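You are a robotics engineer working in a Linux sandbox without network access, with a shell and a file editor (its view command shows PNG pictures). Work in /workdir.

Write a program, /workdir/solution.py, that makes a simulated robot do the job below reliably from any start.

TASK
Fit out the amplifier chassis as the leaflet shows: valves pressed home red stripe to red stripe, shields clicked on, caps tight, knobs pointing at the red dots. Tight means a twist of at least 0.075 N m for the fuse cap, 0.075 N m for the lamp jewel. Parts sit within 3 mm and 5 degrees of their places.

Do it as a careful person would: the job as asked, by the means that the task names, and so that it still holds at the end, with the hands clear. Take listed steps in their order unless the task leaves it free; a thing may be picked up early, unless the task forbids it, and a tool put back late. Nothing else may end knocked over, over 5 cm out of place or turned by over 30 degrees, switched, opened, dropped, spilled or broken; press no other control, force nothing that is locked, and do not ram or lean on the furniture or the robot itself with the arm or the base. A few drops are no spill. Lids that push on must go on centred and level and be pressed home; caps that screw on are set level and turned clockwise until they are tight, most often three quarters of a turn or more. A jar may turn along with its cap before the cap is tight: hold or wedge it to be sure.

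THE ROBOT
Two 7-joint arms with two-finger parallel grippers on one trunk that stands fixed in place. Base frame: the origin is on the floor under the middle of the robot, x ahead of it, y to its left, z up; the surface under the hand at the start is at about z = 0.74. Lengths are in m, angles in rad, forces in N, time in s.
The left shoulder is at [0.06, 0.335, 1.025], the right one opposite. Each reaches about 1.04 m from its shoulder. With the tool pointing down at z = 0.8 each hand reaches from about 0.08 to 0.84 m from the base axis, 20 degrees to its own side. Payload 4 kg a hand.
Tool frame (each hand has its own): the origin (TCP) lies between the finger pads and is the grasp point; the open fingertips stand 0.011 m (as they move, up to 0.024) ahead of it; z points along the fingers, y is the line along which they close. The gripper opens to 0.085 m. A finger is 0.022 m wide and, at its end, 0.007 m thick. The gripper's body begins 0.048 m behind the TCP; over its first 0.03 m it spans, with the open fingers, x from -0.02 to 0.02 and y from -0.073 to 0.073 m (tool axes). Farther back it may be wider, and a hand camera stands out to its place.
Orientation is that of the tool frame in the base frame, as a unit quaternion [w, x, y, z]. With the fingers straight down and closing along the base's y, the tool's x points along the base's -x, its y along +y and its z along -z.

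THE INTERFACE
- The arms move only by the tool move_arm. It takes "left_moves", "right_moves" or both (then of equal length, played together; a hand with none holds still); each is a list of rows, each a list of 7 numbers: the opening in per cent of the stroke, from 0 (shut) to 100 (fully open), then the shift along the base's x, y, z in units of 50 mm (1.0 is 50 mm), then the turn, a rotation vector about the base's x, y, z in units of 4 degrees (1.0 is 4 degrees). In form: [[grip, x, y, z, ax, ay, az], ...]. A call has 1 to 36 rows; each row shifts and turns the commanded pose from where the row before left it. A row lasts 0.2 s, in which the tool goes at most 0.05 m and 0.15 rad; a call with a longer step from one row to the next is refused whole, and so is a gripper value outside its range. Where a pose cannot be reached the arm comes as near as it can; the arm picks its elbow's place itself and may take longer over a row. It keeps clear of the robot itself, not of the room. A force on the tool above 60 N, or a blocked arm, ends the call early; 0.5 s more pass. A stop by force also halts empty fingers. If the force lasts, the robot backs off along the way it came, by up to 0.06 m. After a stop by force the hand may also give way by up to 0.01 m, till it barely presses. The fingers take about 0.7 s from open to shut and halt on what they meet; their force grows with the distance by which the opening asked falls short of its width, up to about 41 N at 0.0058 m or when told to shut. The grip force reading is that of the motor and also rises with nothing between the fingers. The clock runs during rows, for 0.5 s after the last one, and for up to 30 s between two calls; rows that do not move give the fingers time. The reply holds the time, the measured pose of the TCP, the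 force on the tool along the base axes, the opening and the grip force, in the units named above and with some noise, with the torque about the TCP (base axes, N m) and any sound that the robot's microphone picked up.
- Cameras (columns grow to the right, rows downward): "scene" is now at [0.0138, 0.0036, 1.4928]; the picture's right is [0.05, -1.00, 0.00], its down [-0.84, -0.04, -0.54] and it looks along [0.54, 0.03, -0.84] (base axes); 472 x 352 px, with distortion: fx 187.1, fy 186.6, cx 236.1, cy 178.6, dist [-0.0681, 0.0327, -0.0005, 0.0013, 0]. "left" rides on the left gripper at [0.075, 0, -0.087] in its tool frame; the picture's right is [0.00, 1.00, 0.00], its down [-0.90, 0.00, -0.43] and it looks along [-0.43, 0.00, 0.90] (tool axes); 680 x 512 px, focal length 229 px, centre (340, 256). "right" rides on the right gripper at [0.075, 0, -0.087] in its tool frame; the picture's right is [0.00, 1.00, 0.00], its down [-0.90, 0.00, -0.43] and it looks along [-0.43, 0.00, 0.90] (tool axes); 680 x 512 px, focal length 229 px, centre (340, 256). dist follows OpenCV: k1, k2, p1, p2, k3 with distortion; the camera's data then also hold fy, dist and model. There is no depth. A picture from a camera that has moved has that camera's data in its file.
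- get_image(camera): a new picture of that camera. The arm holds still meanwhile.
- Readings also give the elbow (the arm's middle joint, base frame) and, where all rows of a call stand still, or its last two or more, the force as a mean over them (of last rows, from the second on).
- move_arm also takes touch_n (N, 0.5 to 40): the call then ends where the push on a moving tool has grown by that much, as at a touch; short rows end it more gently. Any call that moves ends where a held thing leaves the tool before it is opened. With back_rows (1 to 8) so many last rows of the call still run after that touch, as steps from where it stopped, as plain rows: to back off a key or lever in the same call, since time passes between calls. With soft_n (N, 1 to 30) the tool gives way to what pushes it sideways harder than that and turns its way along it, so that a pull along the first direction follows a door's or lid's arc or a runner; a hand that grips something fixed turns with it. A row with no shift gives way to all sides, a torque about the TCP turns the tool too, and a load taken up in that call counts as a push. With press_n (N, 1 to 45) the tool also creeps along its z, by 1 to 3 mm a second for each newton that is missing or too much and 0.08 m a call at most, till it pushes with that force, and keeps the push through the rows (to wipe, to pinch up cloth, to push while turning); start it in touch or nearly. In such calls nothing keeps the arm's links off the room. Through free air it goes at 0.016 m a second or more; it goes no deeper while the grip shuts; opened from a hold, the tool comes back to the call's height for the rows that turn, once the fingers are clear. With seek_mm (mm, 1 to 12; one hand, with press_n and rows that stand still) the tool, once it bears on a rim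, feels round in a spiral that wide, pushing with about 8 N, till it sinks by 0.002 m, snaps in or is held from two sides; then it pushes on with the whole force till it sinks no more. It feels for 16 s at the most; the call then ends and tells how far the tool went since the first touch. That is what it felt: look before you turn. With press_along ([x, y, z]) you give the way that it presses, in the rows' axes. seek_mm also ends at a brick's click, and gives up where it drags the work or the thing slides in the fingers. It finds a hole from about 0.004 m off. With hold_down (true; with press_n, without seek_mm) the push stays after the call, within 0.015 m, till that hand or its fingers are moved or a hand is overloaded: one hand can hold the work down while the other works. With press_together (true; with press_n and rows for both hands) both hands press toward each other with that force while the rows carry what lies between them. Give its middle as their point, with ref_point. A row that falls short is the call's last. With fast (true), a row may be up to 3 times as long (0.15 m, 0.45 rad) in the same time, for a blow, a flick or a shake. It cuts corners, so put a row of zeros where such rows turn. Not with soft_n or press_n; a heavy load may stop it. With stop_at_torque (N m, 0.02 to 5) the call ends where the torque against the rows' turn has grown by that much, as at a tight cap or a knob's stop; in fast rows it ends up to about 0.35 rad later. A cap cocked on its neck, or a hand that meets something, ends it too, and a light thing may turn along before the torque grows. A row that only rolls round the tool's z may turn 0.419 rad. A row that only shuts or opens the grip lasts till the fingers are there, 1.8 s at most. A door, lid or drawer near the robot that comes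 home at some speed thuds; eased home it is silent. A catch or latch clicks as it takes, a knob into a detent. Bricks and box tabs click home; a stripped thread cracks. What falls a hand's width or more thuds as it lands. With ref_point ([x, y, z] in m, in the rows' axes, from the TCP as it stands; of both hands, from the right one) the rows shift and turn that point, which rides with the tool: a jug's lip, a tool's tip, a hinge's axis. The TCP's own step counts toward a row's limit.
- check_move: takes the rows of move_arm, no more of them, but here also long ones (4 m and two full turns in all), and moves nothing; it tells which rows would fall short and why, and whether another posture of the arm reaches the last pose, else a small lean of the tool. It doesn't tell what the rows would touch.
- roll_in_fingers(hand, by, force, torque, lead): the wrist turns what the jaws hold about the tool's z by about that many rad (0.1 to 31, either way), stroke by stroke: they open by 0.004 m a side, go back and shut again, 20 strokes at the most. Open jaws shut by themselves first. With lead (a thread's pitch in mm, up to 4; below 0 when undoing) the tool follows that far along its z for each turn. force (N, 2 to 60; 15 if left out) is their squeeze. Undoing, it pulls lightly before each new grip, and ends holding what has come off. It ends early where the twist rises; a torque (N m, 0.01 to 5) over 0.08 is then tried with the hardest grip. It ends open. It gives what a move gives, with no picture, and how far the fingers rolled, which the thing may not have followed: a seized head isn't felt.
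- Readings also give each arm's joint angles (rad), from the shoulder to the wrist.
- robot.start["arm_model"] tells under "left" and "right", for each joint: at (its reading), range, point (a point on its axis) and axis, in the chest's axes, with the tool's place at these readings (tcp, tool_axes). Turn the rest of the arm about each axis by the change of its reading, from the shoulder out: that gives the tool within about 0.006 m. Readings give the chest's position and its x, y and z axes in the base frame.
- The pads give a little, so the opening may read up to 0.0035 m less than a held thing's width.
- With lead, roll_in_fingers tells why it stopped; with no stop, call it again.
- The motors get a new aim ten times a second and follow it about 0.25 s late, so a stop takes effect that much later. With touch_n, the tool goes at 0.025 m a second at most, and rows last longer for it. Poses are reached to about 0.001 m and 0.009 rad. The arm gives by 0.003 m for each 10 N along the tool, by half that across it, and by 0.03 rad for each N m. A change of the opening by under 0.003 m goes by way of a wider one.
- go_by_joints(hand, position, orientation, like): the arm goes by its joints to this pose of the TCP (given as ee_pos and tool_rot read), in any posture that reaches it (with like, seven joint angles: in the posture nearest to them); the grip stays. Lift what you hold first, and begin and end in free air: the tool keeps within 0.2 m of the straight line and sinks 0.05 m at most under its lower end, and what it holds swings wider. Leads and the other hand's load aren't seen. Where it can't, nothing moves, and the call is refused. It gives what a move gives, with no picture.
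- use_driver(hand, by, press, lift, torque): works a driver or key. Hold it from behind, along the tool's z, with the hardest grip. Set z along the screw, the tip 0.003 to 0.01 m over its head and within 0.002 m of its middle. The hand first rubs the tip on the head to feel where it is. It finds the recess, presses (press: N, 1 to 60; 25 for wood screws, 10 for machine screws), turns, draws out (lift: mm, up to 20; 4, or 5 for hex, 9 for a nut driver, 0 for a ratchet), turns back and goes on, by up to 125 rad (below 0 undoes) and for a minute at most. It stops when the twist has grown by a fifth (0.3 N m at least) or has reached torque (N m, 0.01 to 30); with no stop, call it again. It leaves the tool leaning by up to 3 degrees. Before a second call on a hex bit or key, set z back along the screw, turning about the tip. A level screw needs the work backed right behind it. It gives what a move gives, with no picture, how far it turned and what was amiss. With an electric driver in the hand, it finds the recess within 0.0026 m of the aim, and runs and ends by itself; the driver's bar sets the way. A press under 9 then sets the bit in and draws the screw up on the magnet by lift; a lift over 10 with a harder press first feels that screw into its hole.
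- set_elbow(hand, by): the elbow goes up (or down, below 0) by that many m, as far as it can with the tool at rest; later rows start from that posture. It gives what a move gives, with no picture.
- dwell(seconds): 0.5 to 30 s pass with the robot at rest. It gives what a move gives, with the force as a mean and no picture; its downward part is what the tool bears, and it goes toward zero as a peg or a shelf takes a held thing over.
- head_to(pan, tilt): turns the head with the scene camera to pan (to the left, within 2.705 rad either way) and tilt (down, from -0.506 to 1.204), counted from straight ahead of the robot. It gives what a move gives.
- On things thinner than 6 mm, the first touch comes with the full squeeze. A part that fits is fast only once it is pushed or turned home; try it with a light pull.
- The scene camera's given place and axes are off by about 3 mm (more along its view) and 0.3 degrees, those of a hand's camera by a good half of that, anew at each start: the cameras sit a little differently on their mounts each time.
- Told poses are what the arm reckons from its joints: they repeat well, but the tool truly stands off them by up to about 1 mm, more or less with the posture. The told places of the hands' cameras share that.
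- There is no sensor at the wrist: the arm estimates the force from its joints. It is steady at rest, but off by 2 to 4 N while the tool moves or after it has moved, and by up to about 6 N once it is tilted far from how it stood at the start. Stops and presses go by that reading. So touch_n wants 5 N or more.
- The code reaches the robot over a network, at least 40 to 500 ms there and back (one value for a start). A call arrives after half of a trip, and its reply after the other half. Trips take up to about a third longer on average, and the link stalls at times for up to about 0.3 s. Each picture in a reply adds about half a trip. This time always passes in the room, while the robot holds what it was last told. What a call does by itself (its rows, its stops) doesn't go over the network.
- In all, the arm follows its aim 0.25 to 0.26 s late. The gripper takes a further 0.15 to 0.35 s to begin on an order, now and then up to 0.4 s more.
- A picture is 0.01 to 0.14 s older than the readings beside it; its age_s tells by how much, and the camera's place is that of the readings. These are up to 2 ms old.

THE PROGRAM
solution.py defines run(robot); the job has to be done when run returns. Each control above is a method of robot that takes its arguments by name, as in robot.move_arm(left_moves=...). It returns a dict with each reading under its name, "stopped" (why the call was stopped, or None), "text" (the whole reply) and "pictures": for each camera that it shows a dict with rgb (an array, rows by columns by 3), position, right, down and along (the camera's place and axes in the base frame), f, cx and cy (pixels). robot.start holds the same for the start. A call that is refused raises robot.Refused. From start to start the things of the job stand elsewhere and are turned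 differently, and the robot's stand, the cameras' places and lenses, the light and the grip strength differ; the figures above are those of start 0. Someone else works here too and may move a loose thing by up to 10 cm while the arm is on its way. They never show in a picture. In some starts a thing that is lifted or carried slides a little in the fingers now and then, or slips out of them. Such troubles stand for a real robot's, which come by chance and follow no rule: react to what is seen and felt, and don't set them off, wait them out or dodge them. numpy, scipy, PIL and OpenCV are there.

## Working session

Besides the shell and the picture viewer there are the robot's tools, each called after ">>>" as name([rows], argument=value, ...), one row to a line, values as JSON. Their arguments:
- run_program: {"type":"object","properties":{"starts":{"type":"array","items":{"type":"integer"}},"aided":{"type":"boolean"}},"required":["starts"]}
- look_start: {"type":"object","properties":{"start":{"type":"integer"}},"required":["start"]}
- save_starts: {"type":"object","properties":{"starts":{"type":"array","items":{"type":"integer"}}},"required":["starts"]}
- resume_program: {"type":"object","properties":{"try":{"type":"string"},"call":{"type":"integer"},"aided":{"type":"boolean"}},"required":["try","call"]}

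Start 0 reads:
clock: 0.0
left_ee_pos: [0.4314, 0.1588, 1.1129]
left_tool_rot: [0.0, 0.001, 1.0, 0.0]
left_ft_force: [0.0, 0.0, 0.0]
left_ft_torque: [0.0, 0.0, 0.0]
left_gripper_width: 0.0852
left_grasp_force: 0.0
left_joint angles: [0.061, 0.265, -0.503, 1.37, 0.127, 1.539, 2.59]
left_elbow: [0.1679, 0.3299, 1.4321]
right_ee_pos: [0.442, -0.1264, 1.0555]
right_tool_rot: [0.0, 0.001, 1.0, 0.0]
right_ft_force: [0.0, 0.0, 0.0]
right_ft_torque: [0.0, 0.0, 0.0]
right_gripper_width: 0.0852
right_grasp_force: 0.0
right_joint angles: [0.031, 0.374, -0.667, 1.45, 0.232, 1.398, 2.436]
right_elbow: [0.2101, -0.3319, 1.4181]
chest position: [0.0001, 0.0001, 1.0249]
chest axes: [[1.0, -0.0004, 0.0], [0.0004, 1.0, 0.0], [0.0, 0.0, 1.0]]
head pan, tilt: [0.051, 0.997]
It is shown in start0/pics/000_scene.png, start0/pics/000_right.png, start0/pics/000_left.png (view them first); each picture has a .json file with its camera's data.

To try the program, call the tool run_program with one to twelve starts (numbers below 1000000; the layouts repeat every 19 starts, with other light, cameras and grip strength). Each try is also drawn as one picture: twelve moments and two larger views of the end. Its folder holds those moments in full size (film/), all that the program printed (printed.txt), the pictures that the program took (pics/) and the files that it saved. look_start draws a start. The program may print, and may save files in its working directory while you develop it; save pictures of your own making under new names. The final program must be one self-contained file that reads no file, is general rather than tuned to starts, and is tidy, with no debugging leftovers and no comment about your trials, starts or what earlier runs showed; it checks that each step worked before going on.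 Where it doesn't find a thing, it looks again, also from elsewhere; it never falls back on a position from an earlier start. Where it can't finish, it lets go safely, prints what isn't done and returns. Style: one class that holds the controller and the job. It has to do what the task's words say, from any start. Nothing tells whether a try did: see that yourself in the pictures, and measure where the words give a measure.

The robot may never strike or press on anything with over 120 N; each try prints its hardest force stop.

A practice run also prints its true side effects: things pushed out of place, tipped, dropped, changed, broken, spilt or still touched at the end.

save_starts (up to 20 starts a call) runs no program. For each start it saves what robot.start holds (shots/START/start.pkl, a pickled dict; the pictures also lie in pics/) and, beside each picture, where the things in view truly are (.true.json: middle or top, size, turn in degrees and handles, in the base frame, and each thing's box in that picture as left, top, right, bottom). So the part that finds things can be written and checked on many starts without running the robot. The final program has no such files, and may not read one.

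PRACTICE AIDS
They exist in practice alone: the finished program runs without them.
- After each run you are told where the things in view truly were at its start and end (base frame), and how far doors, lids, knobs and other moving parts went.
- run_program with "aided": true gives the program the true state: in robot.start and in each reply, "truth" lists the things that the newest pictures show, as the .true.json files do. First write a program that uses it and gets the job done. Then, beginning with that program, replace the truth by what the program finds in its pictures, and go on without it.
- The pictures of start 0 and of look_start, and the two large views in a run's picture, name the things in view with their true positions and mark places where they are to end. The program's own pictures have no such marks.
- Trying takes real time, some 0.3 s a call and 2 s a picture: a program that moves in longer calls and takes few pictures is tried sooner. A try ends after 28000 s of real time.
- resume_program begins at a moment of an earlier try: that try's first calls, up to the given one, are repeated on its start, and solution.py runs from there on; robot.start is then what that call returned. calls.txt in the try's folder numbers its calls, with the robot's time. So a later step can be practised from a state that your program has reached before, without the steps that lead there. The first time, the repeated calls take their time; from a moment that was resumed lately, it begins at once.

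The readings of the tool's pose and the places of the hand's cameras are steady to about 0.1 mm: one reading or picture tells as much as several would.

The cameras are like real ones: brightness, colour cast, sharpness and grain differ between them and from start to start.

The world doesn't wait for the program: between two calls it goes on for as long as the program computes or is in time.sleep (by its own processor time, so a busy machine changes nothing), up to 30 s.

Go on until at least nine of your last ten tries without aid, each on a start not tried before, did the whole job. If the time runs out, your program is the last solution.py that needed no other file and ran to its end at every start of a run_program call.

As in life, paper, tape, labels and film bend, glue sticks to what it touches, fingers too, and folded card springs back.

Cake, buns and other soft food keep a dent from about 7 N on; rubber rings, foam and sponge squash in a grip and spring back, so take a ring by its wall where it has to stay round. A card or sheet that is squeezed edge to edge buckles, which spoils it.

```bash
cd /workdir; ls -laR . | head -50; nproc; free -g; python3 -c "import cv2, numpy, scipy; print(cv2.__version__, numpy.__version__, scipy.__version__)"; cat start0/pics/*.json
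```

```text
.:
total 16
drwxr-xr-x  4 agent agent 4096 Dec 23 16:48 .
drwxr-xr-x 22 root  root  4096 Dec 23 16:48 ..
drwxr-xr-x  2 agent agent 4096 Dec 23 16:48 pics
drwxr-xr-x  3 agent agent 4096 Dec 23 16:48 start0

./pics:
total 8
drwxr-xr-x 2 agent agent 4096 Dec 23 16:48 .
drwxr-xr-x 4 agent agent 4096 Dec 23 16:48 ..

./start0:
total 12
drwxr-xr-x 3 agent agent 4096 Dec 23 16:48 .
drwxr-xr-x 4 agent agent 4096 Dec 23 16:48 ..
drwxr-xr-x 2 agent agent 4096 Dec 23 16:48 pics

./start0/pics:
total 1228
drwxr-xr-x 2 agent agent   4096 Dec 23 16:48 .
drwxr-xr-x 3 agent agent   4096 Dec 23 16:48 ..
-rw-r--r-- 1 agent agent    194 Jan  1  1970 000_left.json
-rw-r--r-- 1 agent agent 521371 Jan  1  1970 000_left.png
-rw-r--r-- 1 agent agent    197 Jan  1  1970 000_right.json
-rw-r--r-- 1 agent agent 456355 Jan  1  1970 000_right.png
-rw-r--r-- 1 agent agent    277 Jan  1  1970 000_scene.json
-rw-r--r-- 1 agent agent 252851 Jan  1  1970 000_scene.png
2
               total        used        free      shared  buff/cache   available
Mem:               3           0           3           0           0           3
Swap:              0           0           0
4.12.0 2.3.5 1.16.1
{"position": [0.3557, 0.1588, 1.201], "right": [0.0015, 1.0, 0.0013], "down": [0.9025, -0.0019, 0.4306], "along": [0.4306, 0.0005, -0.9025], "f": 228.9, "cx": 340.0, "cy": 256.0, "age_s": 0.101}{"position": [0.3667, -0.1263, 1.1429], "right": [0.0019, 1.0, 0.0006], "down": [0.9021, -0.0019, 0.4315], "along": [0.4315, -0.0003, -0.9021], "f": 228.9, "cx": 340.0, "cy": 256.0, "age_s": 0.113}{"position": [0.0138, 0.0036, 1.4928], "right": [0.0503, -0.9987, 0.0], "down": [-0.8384, -0.0422, -0.5434], "along": [0.5428, 0.0273, -0.8394], "f": 187.1, "cx": 236.1, "cy": 178.6, "fy": 186.6, "dist": [-0.0681, 0.0327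, -0.0005, 0.0013, 0], "model": "radial", "age_s": 0.095}
```

View /workdir/start0/pics/000_scene.png

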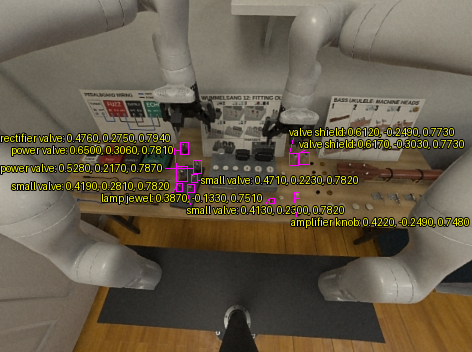

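View /workdir/start0/pics/000_right.png

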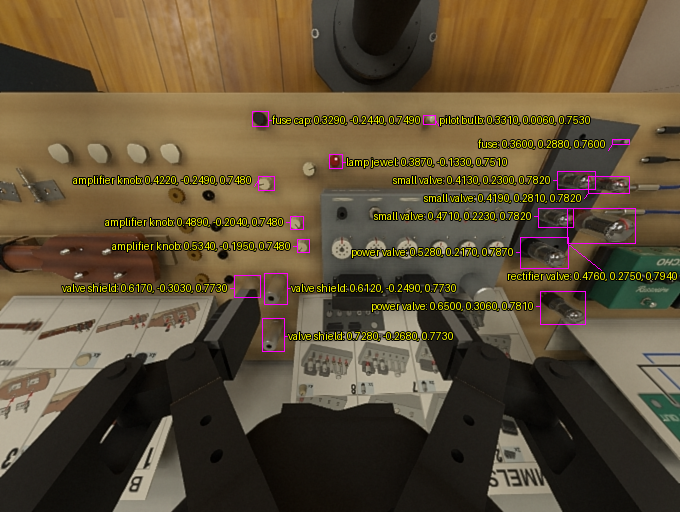

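View /workdir/start0/pics/000_left.png

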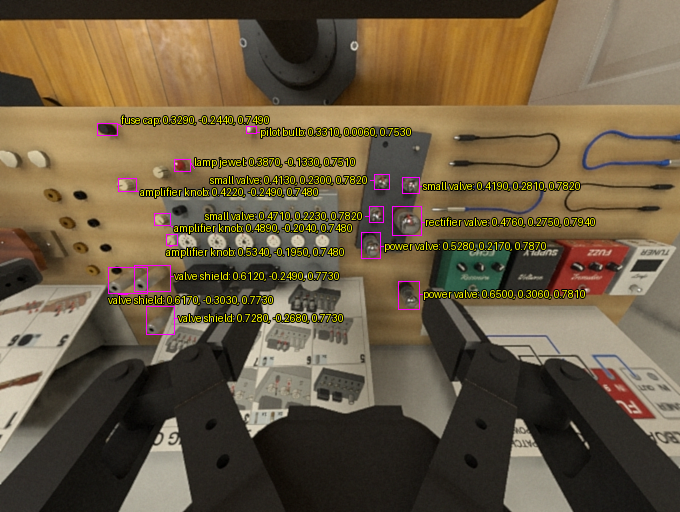

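>>> save_starts(starts=[0,1,2,3,4,5,6,7,8,9,10,11,12,13,14,15,16,17,18])

```text
shots/0: start.pkl, pics/000_scene.true.json, pics/000_right.true.json, pics/000_left.true.json
shots/1: start.pkl, pics/000_scene.true.json, pics/000_right.true.json, pics/000_left.true.json
shots/2: start.pkl, pics/000_scene.true.json, pics/000_right.true.json, pics/000_left.true.json
shots/3: start.pkl, pics/000_scene.true.json, pics/000_right.true.json, pics/000_left.true.json
shots/4: start.pkl, pics/000_scene.true.json, pics/000_right.true.json, pics/000_left.true.json
shots/5: start.pkl, pics/000_scene.true.json, pics/000_right.true.json, pics/000_left.true.json
shots/6: start.pkl, pics/000_scene.true.json, pics/000_right.true.json, pics/000_left.true.json
shots/7: start.pkl, pics/000_scene.true.json, pics/000_right.true.json, pics/000_left.true.json
shots/8: start.pkl, pics/000_scene.true.json, pics/000_right.true.json, pics/000_left.true.json
shots/9: start.pkl, pics/000_scene.true.json, pics/000_right.true.json, pics/000_left.true.json
shots/10: start.pkl, pics/000_scene.true.json, pics/000_right.true.json, pics/000_left.true.json
shots/11: start.pkl, pics/000_scene.true.json, pics/000_right.true.json, pics/000_left.true.json
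shots/12: start.pkl, pics/000_scene.true.json, pics/000_right.true.json, pics/000_left.true.json
shots/13: start.pkl, pics/000_scene.true.json, pics/000_right.true.json, pics/000_left.true.json
shots/14: start.pkl, pics/000_scene.true.json, pics/000_right.true.json, pics/000_left.true.json
shots/15: start.pkl, pics/000_scene.true.json, pics/000_right.true.json, pics/000_left.true.json
shots/16: start.pkl, pics/000_scene.true.json, pics/000_right.true.json, pics/000_left.true.json
shots/17: start.pkl, pics/000_scene.true.json, pics/000_right.true.json, pics/000_left.true.json
shots/18: start.pkl, pics/000_scene.true.json, pics/000_right.true.json, pics/000_left.true.json
```

```bash
cd /workdir; ls -R shots | head -30; cat shots/0/pics/000_right.true.json
```

```text
shots:
0
1
10
11
12
13
14
15
16
17
18
2
3
4
5
6
7
8
9

shots/0:
pics
start.pkl

shots/0/pics:
000_left.json
000_left.png
000_left.true.json
000_right.json
{"time_s": 0.0, "things": [{"name": "fuse", "centre": [0.36, 0.288, 0.76], "size": [0.006, 0.006, 0.032], "yaw": -96.0, "tilt": 0, "foot_top_z": [0.744, 0.776], "box": [612, 139, 629, 144]}, {"name": "pilot bulb", "centre": [0.331, 0.006, 0.753], "size": [0.01, 0.01, 0.027], "yaw": -172.0, "tilt": 0, "foot_top_z": [0.74, 0.767], "box": [423, 115, 435, 124]}, {"name": "fuse cap", "centre": [0.329, -0.244, 0.749], "size": [0.018, 0.018, 0.018], "yaw": -155.0, "tilt": 0, "foot_top_z": [0.74, 0.758], "box": [252, 111, 268, 126]}, {"name": "lamp jewel", "centre": [0.387, -0.133, 0.751], "size": [0.021, 0.021, 0.022], "yaw": 12.0, "tilt": 0, "foot_top_z": [0.74, 0.762], "box": [329, 154, 342, 168]}, {"name": "small valve", "centre": [0.471, 0.223, 0.782], "size": [0.021, 0.021, 0.058], "yaw": -131.0, "tilt": 0, "foot_top_z": [0.753, 0.811], "box": [538, 208, 573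, 227]}, {"name": "small valve", "centre": [0.419, 0.281, 0.782], "size": [0.021, 0.021, 0.058], "yaw": -36.0, "tilt": 0, "foot_top_z": [0.753, 0.811], "box": [588, 176, 629, 193]}, {"name": "small valve", "centre": [0.413, 0.23, 0.782], "size": [0.021, 0.021, 0.058], "yaw": -76.0, "tilt": 0, "foot_top_z": [0.753, 0.811], "box": [557, 171, 595, 189]}, {"name": "valve shield", "centre": [0.728, -0.268, 0.773], "size": [0.028, 0.028, 0.067], "yaw": -94.0, "tilt": 0, "foot_top_z": [0.74, 0.807], "box": [262, 318, 284, 351]}, {"name": "valve shield", "centre": [0.617, -0.303, 0.773], "size": [0.028, 0.028, 0.067], "yaw": 28.0, "tilt": 0, "foot_top_z": [0.74, 0.807], "box": [234, 275, 260, 297]}, {"name": "valve shield", "centre": [0.612, -0.249, 0.773], "size": [0.028, 0.028, 0.067], "yaw": 105.0, "tilt": 0, "foot_top_z": [0.74, 0.807], "box": [264, 273, 287, 304]}, {"name": "power valve", "centre": [0.65, 0.306, 0.781], "size": [0.031, 0.031, 0.082], "yaw": -165.0, "tilt": 0, "foot_top_z": [0.74, 0.822], "box": [540, 291, 585, 324]}, {"name": "power valve", "centre": [0.528, 0.217, 0.787], "size": [0.031, 0.031, 0.082], "yaw": -151.0, "tilt": 0, "foot_top_z": [0.746, 0.828], "box": [520, 237, 568, 268]}, {"name": "rectifier valve", "centre": [0.476, 0.275, 0.794], "size": [0.036, 0.036, 0.096], "yaw": -71.0, "tilt": 0, "foot_top_z": [0.746, 0.842], "box": [567, 208, 635, 243]}, {"name": "amplifier knob", "centre": [0.489, -0.204, 0.748], "size": [0.021, 0.021, 0.017], "yaw": -55.0, "tilt": 0, "foot_top_z": [0.74, 0.757], "box": [290, 216, 303, 229]}, {"name": "amplifier knob", "centre": [0.534, -0.195, 0.748], "size": [0.021, 0.021, 0.017], "yaw": -132.0, "tilt": 0, "foot_top_z": [0.74, 0.757], "box": [297, 239, 309, 252]}, {"name": "amplifier knob", "centre": [0.422, -0.249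, 0.748], "size": [0.021, 0.021, 0.017], "yaw": -169.0, "tilt": 0, "foot_top_z": [0.74, 0.757], "box": [258, 176, 274, 190]}]}
```

```bash
cd /workdir; python3 -c "
import pickle, numpy as np
s=pickle.load(open('shots/0/start.pkl','rb'))
for k,v in s.items():
    if k=='pictures':
        for c,p in v.items(): print(c,{a:(b if a!='rgb' else b.shape) for a,b in p.items()})
    else: print(k, v)
"
mkdir -p v; python3 -c "
from PIL import Image
im=Image.open('shots/0/pics/000_scene.png').crop((60,60,440,260)).resize((1520,800),Image.LANCZOS); im.save('v/a.png')
im=Image.open('shots/0/pics/000_right.png').crop((200,80,660,400)).resize((1380,960),Image.LANCZOS); im.save('v/b.png')
"
```

```text
stopped None
text clock: 0.0
left_ee_pos: [0.4314, 0.1588, 1.1129]
left_tool_rot: [0.0, 0.001, 1.0, 0.0]
left_ft_force: [0.0, 0.0, 0.0]
left_ft_torque: [0.0, 0.0, 0.0]
left_gripper_width: 0.0852
left_grasp_force: 0.0
left_joint angles: [0.061, 0.265, -0.503, 1.37, 0.127, 1.539, 2.59]
left_elbow: [0.1679, 0.3299, 1.4321]
right_ee_pos: [0.442, -0.1264, 1.0555]
right_tool_rot: [0.0, 0.001, 1.0, 0.0]
right_ft_force: [0.0, 0.0, 0.0]
right_ft_torque: [0.0, 0.0, 0.0]
right_gripper_width: 0.0852
right_grasp_force: 0.0
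right_joint angles: [0.031, 0.374, -0.667, 1.45, 0.232, 1.398, 2.436]
right_elbow: [0.2101, -0.3319, 1.4181]
chest position: [0.0001, 0.0001, 1.0249]
chest axes: [[1.0, -0.0004, 0.0], [0.0004, 1.0, 0.0], [0.0, 0.0, 1.0]]
head pan, tilt: [0.051, 0.997]
clock 0.0
left_ee_pos [0.4314, 0.1588, 1.1129]
left_tool_rot [0.0, 0.001, 1.0, 0.0]
left_ft_force [0.0, 0.0, 0.0]
left_ft_torque [0.0, 0.0, 0.0]
left_gripper_width 0.0852
left_grasp_force 0.0
left_joint angles [0.061, 0.265, -0.503, 1.37, 0.127, 1.539, 2.59]
left_elbow [0.1679, 0.3299, 1.4321]
right_ee_pos [0.442, -0.1264, 1.0555]
right_tool_rot [0.0, 0.001, 1.0, 0.0]
right_ft_force [0.0, 0.0, 0.0]
right_ft_torque [0.0, 0.0, 0.0]
right_gripper_width 0.0852
right_grasp_force 0.0
right_joint angles [0.031, 0.374, -0.667, 1.45, 0.232, 1.398, 2.436]
right_elbow [0.2101, -0.3319, 1.4181]
chest position [0.0001, 0.0001, 1.0249]
chest axes [[1.0, -0.0004, 0.0], [0.0004, 1.0, 0.0], [0.0, 0.0, 1.0]]
head pan, tilt [0.051, 0.997]
scene {'position': array([0.0138, 0.0036, 1.4928]), 'right': array([ 0.0503, -0.9987,  0.    ]), 'down': array([-0.8384, -0.0422, -0.5434]), 'along': array([ 0.5428,  0.0273, -0.8394]), 'f': 187.1, 'cx': 236.1, 'cy': 178.6, 'fy': 186.6, 'dist': array([-0.0681,  0.0327, -0.0005,  0.0013,  0.    ]), 'model': 'radial', 'age_s': 0.095, 'rgb': (352, 472, 3)}
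right {'position': array([ 0.3667, -0.1263,  1.1429]), 'right': array([1.9e-03, 1.0e+00, 6.0e-04]), 'down': array([ 0.9021, -0.0019,  0.4315]), 'along': array([ 4.315e-01, -3.000e-04, -9.021e-01]), 'f': 228.9, 'cx': 340.0, 'cy': 256.0, 'age_s': 0.113, 'rgb': (512, 680, 3)}
left {'position': array([0.3557, 0.1588, 1.201 ]), 'right': array([0.0015, 1.    , 0.0013]), 'down': array([ 0.9025, -0.0019,  0.4306]), 'along': array([ 4.306e-01,  5.000e-04, -9.025e-01]), 'f': 228.9, 'cx': 340.0, 'cy': 256.0, 'age_s': 0.101, 'rgb': (512, 680, 3)}
arm_model {'left': {'at': [0.06091, 0.26494, -0.50248, 1.36956, 0.12654, 1.53903, 2.58972], 'range': [[-3.05433, 3.05433], [-2.19911, 2.19911], [-3.05433, 3.05433], [0.03491, 2.53073], [-3.05433, 3.05433], [-2.04204, 2.04204], [-3.05433, 3.05433]], 'point': [[0.06, 0.33, -0.1284], [0.0603, 0.3354, 0.0], [0.1157, 0.3384, 0.203], [0.1674, 0.3296, 0.4069], [0.3414, 0.2149, 0.401], [0.4315, 0.1592, 0.3976], [0.4313, 0.159, 0.2302]], 'axis': [[0.0, 0.0, -1.0], [0.0608, 0.9982, 0.0], [0.2614, -0.0159, 0.9651], [0.5173, 0.8465, -0.1262], [0.8507, -0.5246, -0.032], [0.5249, 0.8512, 0.0], [-0.0002, 0.0001, -1.0]], 'slides': [False, False, False, False, False, False, False], 'tcp': [0.4313, 0.159, 0.0881], 'tool_axes': [[-1.0, 0.0006, 0.0002], [0.0006, 1.0, 0.0001], [-0.0002, 0.0001, -1.0]]}, 'right': {'at': [0.03211, 0.3742, -0.66689, 1.44967, 0.23213, 1.39731, 2.43578], 'range': [[-3.05433, 3.05433], [-2.19911, 2.19911], [-3.05433, 3.05433], [0.03491, 2.53073], [-3.05433, 3.05433], [-2.04204, 2.04204], [-3.05433, 3.05433]], 'point': [[0.06, -0.33, -0.1284], [0.0602, -0.3354, 0.0], [0.1372, -0.3393, 0.1958], [0.2103, -0.3319, 0.3931], [0.3628, -0.194, 0.3585], [0.4422, -0.1262, 0.3402], [0.4421, -0.1262, 0.1728]], 'axis': [[0.0, 0.0, 1.0], [-0.032,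 0.9995, 0.0], [-0.3654, -0.0117, -0.9308], [-0.6006, 0.7669, 0.2261], [-0.7502, -0.6383, 0.1727], [-0.6481, 0.7615, -0.0005], [-0.0002, 0.0004, 1.0]], 'slides': [False, False, False, False, False, False, False], 'tcp': [0.4421, -0.1262, 0.0307], 'tool_axes': [[-1.0, 0.0007, -0.0002], [0.0007, 1.0, -0.0004], [0.0002, -0.0004, -1.0]]}}
```

View /workdir/v/a.png

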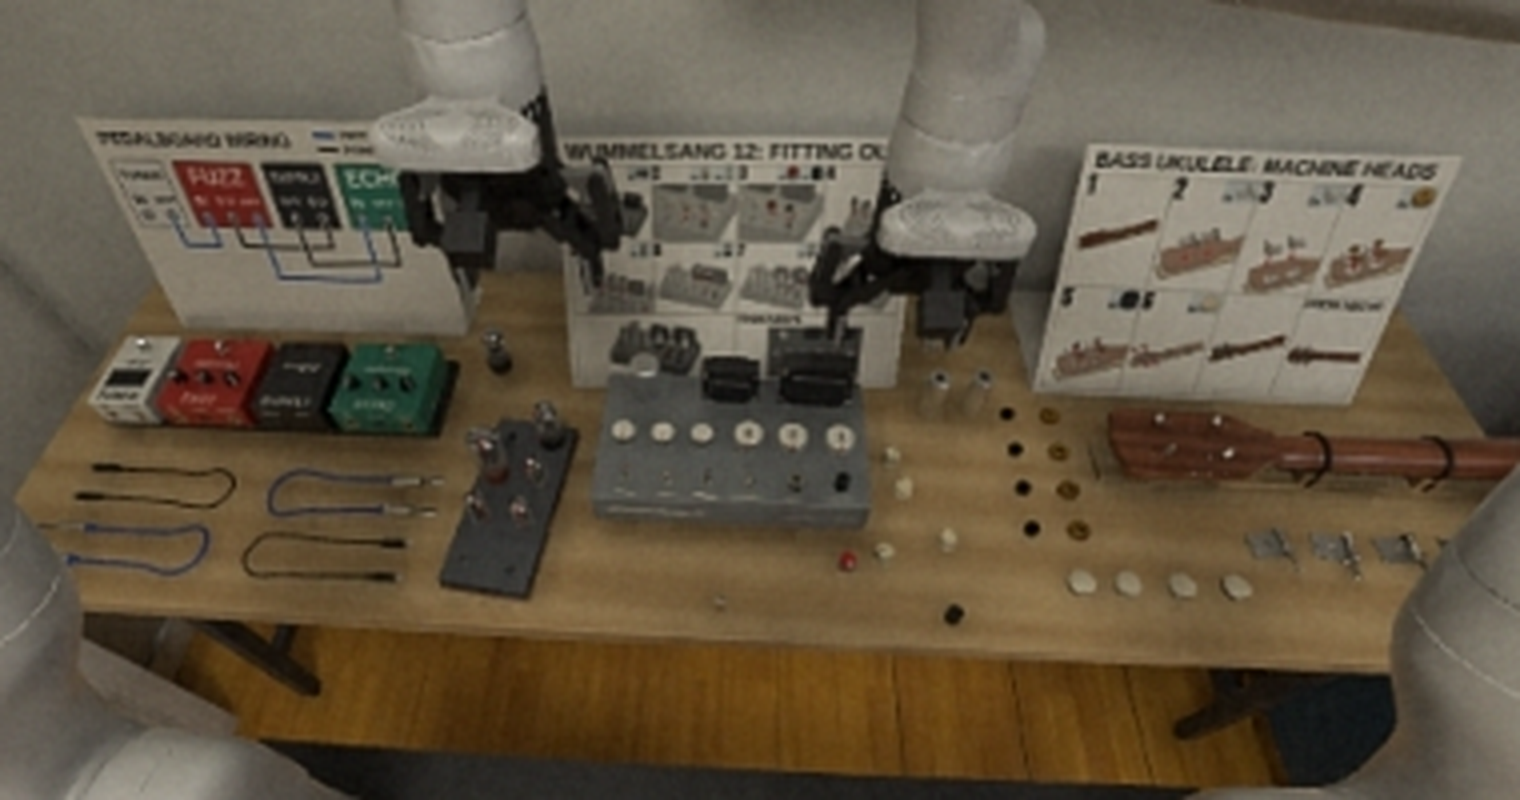

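View /workdir/v/b.png

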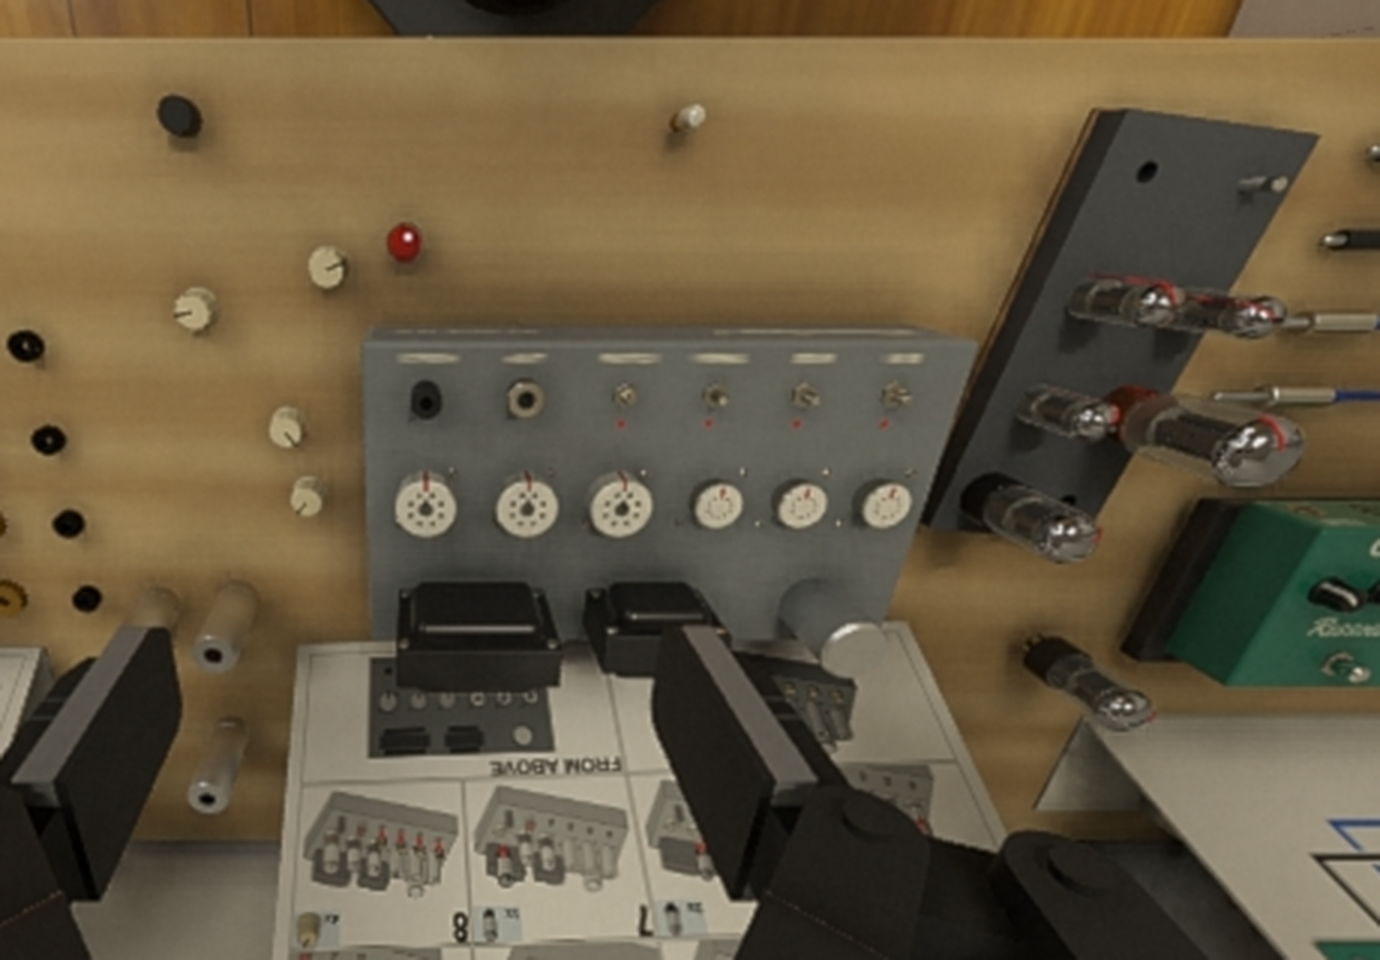

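```bash
cd /workdir; python3 -c "
from PIL import Image, ImageDraw
for k,rng in enumerate([range(0,10),range(10,19)]):
  W=Image.new('RGB',(1500,1500))
  for j,i in enumerate(rng):
    im=Image.open(f'shots/{i}/pics/000_scene.png').crop((110,100,360,230)).resize((750,300*1),Image.LANCZOS)
    ImageDraw.Draw(im).text((5,5),str(i),fill=(255,255,0))
    W.paste(im,((j%2)*750,(j//2)*300))
  W.save(f'v/m{k}.png')
"
python3 -c "
import json,pickle
for i in range(19):
    d={}
    for c in ['scene','left','right']:
        for t in json.load(open(f'shots/{i}/pics/000_{c}.true.json'))['things']:
            d[(t['name'],tuple(t['centre']))]=t
    s=pickle.load(open(f'shots/{i}/start.pkl','rb'))
    print(i,len(d),s['left_ee_pos'],s['right_ee_pos'],s['head pan, tilt'],s['chest position'])
    for k in sorted(d): print('    ',k[0],k[1],d[k]['yaw'],d[k]['tilt'],d[k]['foot_top_z'], d[k]['size'] if i==0 else '', {a:b for a,b in d[k].items() if a not in ('name','centre','size','yaw','tilt','foot_top_z','box')} or '')
" | head -150
```

```text
0 16 [0.4314, 0.1588, 1.1129] [0.442, -0.1264, 1.0555] [0.051, 0.997] [0.0001, 0.0001, 1.0249]
     amplifier knob (0.422, -0.249, 0.748) -169.0 0 [0.74, 0.757] [0.021, 0.021, 0.017] 
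     amplifier knob (0.489, -0.204, 0.748) -55.0 0 [0.74, 0.757] [0.021, 0.021, 0.017] 
     amplifier knob (0.534, -0.195, 0.748) -132.0 0 [0.74, 0.757] [0.021, 0.021, 0.017] 
     fuse (0.36, 0.288, 0.76) -96.0 0 [0.744, 0.776] [0.006, 0.006, 0.032] 
     fuse cap (0.329, -0.244, 0.749) -155.0 0 [0.74, 0.758] [0.018, 0.018, 0.018] 
     lamp jewel (0.387, -0.133, 0.751) 12.0 0 [0.74, 0.762] [0.021, 0.021, 0.022] 
     pilot bulb (0.331, 0.006, 0.753) -172.0 0 [0.74, 0.767] [0.01, 0.01, 0.027] 
     power valve (0.528, 0.217, 0.787) -151.0 0 [0.746, 0.828] [0.031, 0.031, 0.082] 
     power valve (0.65, 0.306, 0.781) -165.0 0 [0.74, 0.822] [0.031, 0.031, 0.082] 
     rectifier valve (0.476, 0.275, 0.794) -71.0 0 [0.746, 0.842] [0.036, 0.036, 0.096] 
     small valve (0.413, 0.23, 0.782) -76.0 0 [0.753, 0.811] [0.021, 0.021, 0.058] 
     small valve (0.419, 0.281, 0.782) -36.0 0 [0.753, 0.811] [0.021, 0.021, 0.058] 
     small valve (0.471, 0.223, 0.782) -131.0 0 [0.753, 0.811] [0.021, 0.021, 0.058] 
     valve shield (0.612, -0.249, 0.773) 105.0 0 [0.74, 0.807] [0.028, 0.028, 0.067] 
     valve shield (0.617, -0.303, 0.773) 28.0 0 [0.74, 0.807] [0.028, 0.028, 0.067] 
     valve shield (0.728, -0.268, 0.773) -94.0 0 [0.74, 0.807] [0.028, 0.028, 0.067] 
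1 16 [0.5091, 0.3662, 1.0234] [0.4518, -0.086, 1.0824] [0.15, 0.97] [-0.0, -0.0, 1.0248]
     amplifier knob (0.351, -0.089, 0.748) -44.0 0 [0.74, 0.757]  
     amplifier knob (0.401, -0.08, 0.748) -18.0 0 [0.74, 0.757]  
     amplifier knob (0.552, -0.259, 0.748) -167.0 0 [0.74, 0.757]  
     fuse (0.413, 0.322, 0.76) -96.0 0 [0.744, 0.776]  
     fuse cap (0.437, -0.18, 0.749) 176.0 0 [0.74, 0.758]  
     lamp jewel (0.348, -0.042, 0.751) -131.0 0 [0.74, 0.762]  
     pilot bulb (0.356, 0.273, 0.753) 149.0 0 [0.74, 0.767]  
     power valve (0.582, 0.253, 0.787) -151.0 0 [0.746, 0.828]  
     power valve (0.658, 0.307, 0.781) -53.0 0 [0.74, 0.822]  
     rectifier valve (0.53, 0.311, 0.794) -71.0 0 [0.746, 0.842]  
     small valve (0.418, 0.206, 0.75) 145.0 90 [0.736, 0.765]  
     small valve (0.449, 0.412, 0.769) 25.0 0 [0.74, 0.798]  
     small valve (0.524, 0.259, 0.782) -131.0 0 [0.753, 0.811]  
     valve shield (0.555, -0.158, 0.773) -92.0 0 [0.74, 0.807]  
     valve shield (0.612, -0.19, 0.773) 95.0 0 [0.74, 0.807]  
     valve shield (0.664, -0.244, 0.773) 19.0 0 [0.74, 0.807]  
2 16 [0.421, 0.1851, 1.1163] [0.4209, -0.1834, 1.1195] [0.063, 0.956] [0.0, -0.0001, 1.0245]
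     amplifier knob (0.306, -0.212, 0.748) -144.0 0 [0.74, 0.757]  
     amplifier knob (0.35, -0.224, 0.748) -8.0 0 [0.74, 0.757]  
     amplifier knob (0.405, -0.225, 0.748) 114.0 0 [0.74, 0.757]  
     fuse (0.325, 0.266, 0.76) -90.0 0 [0.744, 0.776]  
     fuse cap (0.284, -0.095, 0.749) -84.0 0 [0.74, 0.758]  
     lamp jewel (0.291, -0.264, 0.751) -1.0 0 [0.74, 0.762]  
     pilot bulb (0.276, 0.204, 0.745) -92.0 88 [0.737, 0.752]  
     power valve (0.5, 0.214, 0.787) -145.0 0 [0.746, 0.828]  
     power valve (0.64, 0.244, 0.781) 95.0 0 [0.74, 0.822]  
     rectifier valve (0.436, 0.316, 0.757) -92.0 91 [0.735, 0.78]  
     small valve (0.384, 0.214, 0.782) -70.0 0 [0.753, 0.811]  
     small valve (0.401, 0.365, 0.769) -86.0 0 [0.74, 0.798]  
     small valve (0.448, 0.179, 0.769) -2.0 0 [0.74, 0.798]  
     valve shield (0.47, -0.239, 0.773) -89.0 0 [0.74, 0.807]  
     valve shield (0.505, -0.184, 0.773) -91.0 0 [0.74, 0.807]  
     valve shield (0.516, -0.301, 0.773) 90.0 0 [0.74, 0.807]  
3 16 [0.434, 0.1508, 1.0501] [0.4346, -0.1504, 1.0955] [-0.028, 1.018] [-0.0, -0.0, 1.025]
     amplifier knob (0.368, -0.245, 0.748) -13.0 0 [0.74, 0.757]  
     amplifier knob (0.418, -0.269, 0.748) -66.0 0 [0.74, 0.757]  
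     amplifier knob (0.467, -0.309, 0.748) 96.0 0 [0.74, 0.757]  
     fuse (0.34, 0.211, 0.76) -90.0 0 [0.744, 0.776]  
     fuse cap (0.31, -0.181, 0.749) 154.0 0 [0.74, 0.758]  
     lamp jewel (0.33, -0.026, 0.751) -141.0 0 [0.74, 0.762]  
     pilot bulb (0.328, 0.259, 0.745) -160.0 88 [0.738, 0.751]  
     power valve (0.514, 0.158, 0.787) -145.0 0 [0.746, 0.828]  
     power valve (0.631, 0.235, 0.781) -94.0 0 [0.74, 0.822]  
     rectifier valve (0.426, 0.278, 0.758) 110.0 91 [0.731, 0.784]  
     small valve (0.371, 0.246, 0.769) 110.0 0 [0.74, 0.798]  
     small valve (0.398, 0.159, 0.782) -70.0 0 [0.753, 0.811]  
     small valve (0.456, 0.158, 0.782) -125.0 0 [0.753, 0.811]  
     valve shield (0.513, -0.284, 0.773) -101.0 0 [0.74, 0.807]  
     valve shield (0.559, -0.278, 0.773) -176.0 0 [0.74, 0.807]  
     valve shield (0.572, -0.357, 0.773) -77.0 0 [0.74, 0.807]  
4 16 [0.473, 0.2662, 1.0098] [0.4895, -0.2368, 1.028] [-0.014, 1.045] [0.0001, -0.0002, 1.0247]
     amplifier knob (0.293, -0.179, 0.748) -179.0 0 [0.74, 0.757]  
     amplifier knob (0.48, -0.288, 0.748) 1.0 0 [0.74, 0.757]  
     amplifier knob (0.513, -0.25, 0.748) 91.0 0 [0.74, 0.757]  
     fuse (0.351, 0.277, 0.76) -92.0 0 [0.744, 0.776]  
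     fuse cap (0.455, -0.222, 0.749) 98.0 0 [0.74, 0.758]  
     lamp jewel (0.339, -0.328, 0.751) 18.0 0 [0.74, 0.762]  
     pilot bulb (0.353, 0.34, 0.753) -61.0 0 [0.74, 0.767]  
     power valve (0.524, 0.22, 0.787) -147.0 0 [0.746, 0.828]  
     power valve (0.526, 0.272, 0.787) -52.0 0 [0.746, 0.828]  
     rectifier valve (0.468, 0.274, 0.794) -67.0 0 [0.746, 0.842]  
     small valve (0.408, 0.224, 0.782) -72.0 0 [0.753, 0.811]  
     small valve (0.448, 0.338, 0.769) -35.0 0 [0.74, 0.798]  
     small valve (0.466, 0.222, 0.782) -127.0 0 [0.753, 0.811]  
     valve shield (0.513, -0.195, 0.773) -114.0 0 [0.74, 0.807]  
     valve shield (0.543, -0.303, 0.773) 48.0 0 [0.74, 0.807]  
     valve shield (0.562, -0.217, 0.773) -88.0 0 [0.74, 0.807]  
5 16 [0.4747, 0.2645, 1.0723] [0.4413, -0.1272, 1.0892] [0.073, 0.962] [-0.0001, -0.0003, 1.0248]
     amplifier knob (0.403, -0.294, 0.748) 105.0 0 [0.74, 0.757]  
     amplifier knob (0.459, -0.2, 0.748) 33.0 0 [0.74, 0.757]  
     amplifier knob (0.507, -0.223, 0.748) -75.0 0 [0.74, 0.757]  
     fuse (0.391, 0.255, 0.76) -88.0 0 [0.744, 0.776]  
     fuse cap (0.35, -0.116, 0.749) -40.0 0 [0.74, 0.758]  
     lamp jewel (0.383, 0.109, 0.751) -14.0 0 [0.74, 0.762]  
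     pilot bulb (0.32, 0.058, 0.753) 34.0 0 [0.74, 0.767]  
     power valve (0.567, 0.208, 0.787) -143.0 0 [0.746, 0.828]  
     power valve (0.649, 0.253, 0.755) 82.0 93 [0.735, 0.775]  
     rectifier valve (0.727, 0.342, 0.757) -127.0 91 [0.732, 0.783]  
     small valve (0.451, 0.205, 0.782) -68.0 0 [0.753, 0.811]  
     small valve (0.487, 0.352, 0.769) 36.0 0 [0.74, 0.798]  
     small valve (0.509, 0.206, 0.782) -123.0 0 [0.753, 0.811]  
     valve shield (0.574, -0.207, 0.773) -95.0 0 [0.74, 0.807]  
     valve shield (0.627, -0.256, 0.773) -70.0 0 [0.74, 0.807]  
     valve shield (0.694, -0.253, 0.773) 67.0 0 [0.74, 0.807]  
6 16 [0.4313, 0.1583, 1.1127] [0.4329, -0.1555, 1.0842] [-0.024, 1.021] [0.0, -0.0001, 1.0249]
     amplifier knob (0.329, -0.101, 0.748) -8.0 0 [0.74, 0.757]  
     amplifier knob (0.449, -0.303, 0.748) -122.0 0 [0.74, 0.757]  
     amplifier knob (0.469, -0.221, 0.748) -118.0 0 [0.74, 0.757]  
     fuse (0.351, 0.249, 0.76) -89.0 0 [0.744, 0.776]  
     fuse cap (0.331, -0.181, 0.749) 33.0 0 [0.74, 0.758]  
     lamp jewel (0.282, -0.347, 0.751) 86.0 0 [0.74, 0.762]  
     pilot bulb (0.452, 0.349, 0.753) -38.0 0 [0.74, 0.767]  
     power valve (0.526, 0.199, 0.787) -144.0 0 [0.746, 0.828]  
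     power valve (0.607, 0.282, 0.781) -152.0 0 [0.74, 0.822]  
     rectifier valve (0.468, 0.251, 0.794) -64.0 0 [0.746, 0.842]  
     small valve (0.41, 0.198, 0.782) -69.0 0 [0.753, 0.811]  
     small valve (0.435, 0.313, 0.769) 149.0 0 [0.74, 0.798]  
     small valve (0.468, 0.199, 0.782) -124.0 0 [0.753, 0.811]  
     valve shield (0.517, -0.199, 0.773) -94.0 0 [0.74, 0.807]  
     valve shield (0.551, -0.287, 0.773) -85.0 0 [0.74, 0.807]  
     valve shield (0.564, -0.212, 0.773) -101.0 0 [0.74, 0.807]  
7 16 [0.4188, 0.1904, 1.1116] [0.4416, -0.1302, 1.0523] [0.026, 0.986] [0.0, -0.0001, 1.0248]
     amplifier knob (0.325, -0.083, 0.748) -67.0 0 [0.74, 0.757]  
     amplifier knob (0.383, -0.206, 0.748) -75.0 0 [0.74, 0.757]  
     amplifier knob (0.476, -0.254, 0.748) -18.0 0 [0.74, 0.757]  
     fuse (0.34, 0.26, 0.76) -92.0 0 [0.744, 0.776]  
     fuse cap (0.287, -0.153, 0.749) 112.0 0 [0.74, 0.758]  
     lamp jewel (0.65, -0.3, 0.751) -8.0 0 [0.74, 0.762]  
     pilot bulb (0.539, 0.338, 0.745) 97.0 88 [0.738, 0.751]  
     power valve (0.513, 0.202, 0.787) -147.0 0 [0.746, 0.828]  
     power valve (0.665, 0.295, 0.781) -53.0 0 [0.74, 0.822]  
     rectifier valve (0.48, 0.325, 0.757) 113.0 91 [0.735, 0.78]  
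     small valve (0.397, 0.206, 0.782) -72.0 0 [0.753, 0.811]  
     small valve (0.399, 0.258, 0.782) -32.0 0 [0.753, 0.811]  
     small valve (0.455, 0.204, 0.782) -127.0 0 [0.753, 0.811]  
     valve shield (0.508, -0.19, 0.773) -92.0 0 [0.74, 0.807]  
     valve shield (0.525, -0.288, 0.773) 108.0 0 [0.74, 0.807]  
     valve shield (0.554, -0.205, 0.773) -96.0 0 [0.74, 0.807]  
8 16 [0.4442, 0.1182, 1.0565] [0.4241, -0.1775, 1.1195] [-0.269, 1.178] [-0.0, -0.0002, 1.0249]
     amplifier knob (0.298, -0.161, 0.748) -78.0 0 [0.74, 0.757]  
     amplifier knob (0.329, -0.251, 0.748) -90.0 0 [0.74, 0.757]  
     amplifier knob (0.446, -0.329, 0.748) 49.0 0 [0.74, 0.757]  
     fuse (0.325, 0.216, 0.76) -90.0 0 [0.744, 0.776]  
     fuse cap (0.269, -0.28, 0.749) -83.0 0 [0.74, 0.758]  
     lamp jewel (0.236, -0.143, 0.751) 154.0 0 [0.74, 0.762]  
     pilot bulb (0.262, -0.056, 0.753) -112.0 0 [0.74, 0.767]  
     power valve (0.5, 0.164, 0.787) -145.0 0 [0.746, 0.828]  
     power valve (0.625, 0.238, 0.781) 155.0 0 [0.74, 0.822]  
     rectifier valve (0.442, 0.216, 0.794) -65.0 0 [0.746, 0.842]  
     small valve (0.31, 0.295, 0.751) -156.0 90 [0.737, 0.764]  
     small valve (0.384, 0.164, 0.782) -70.0 0 [0.753, 0.811]  
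     small valve (0.442, 0.164, 0.782) -125.0 0 [0.753, 0.811]  Exception ignored on flushing sys.stdout:
BrokenPipeError: [Errno 32] Broken pipe
```

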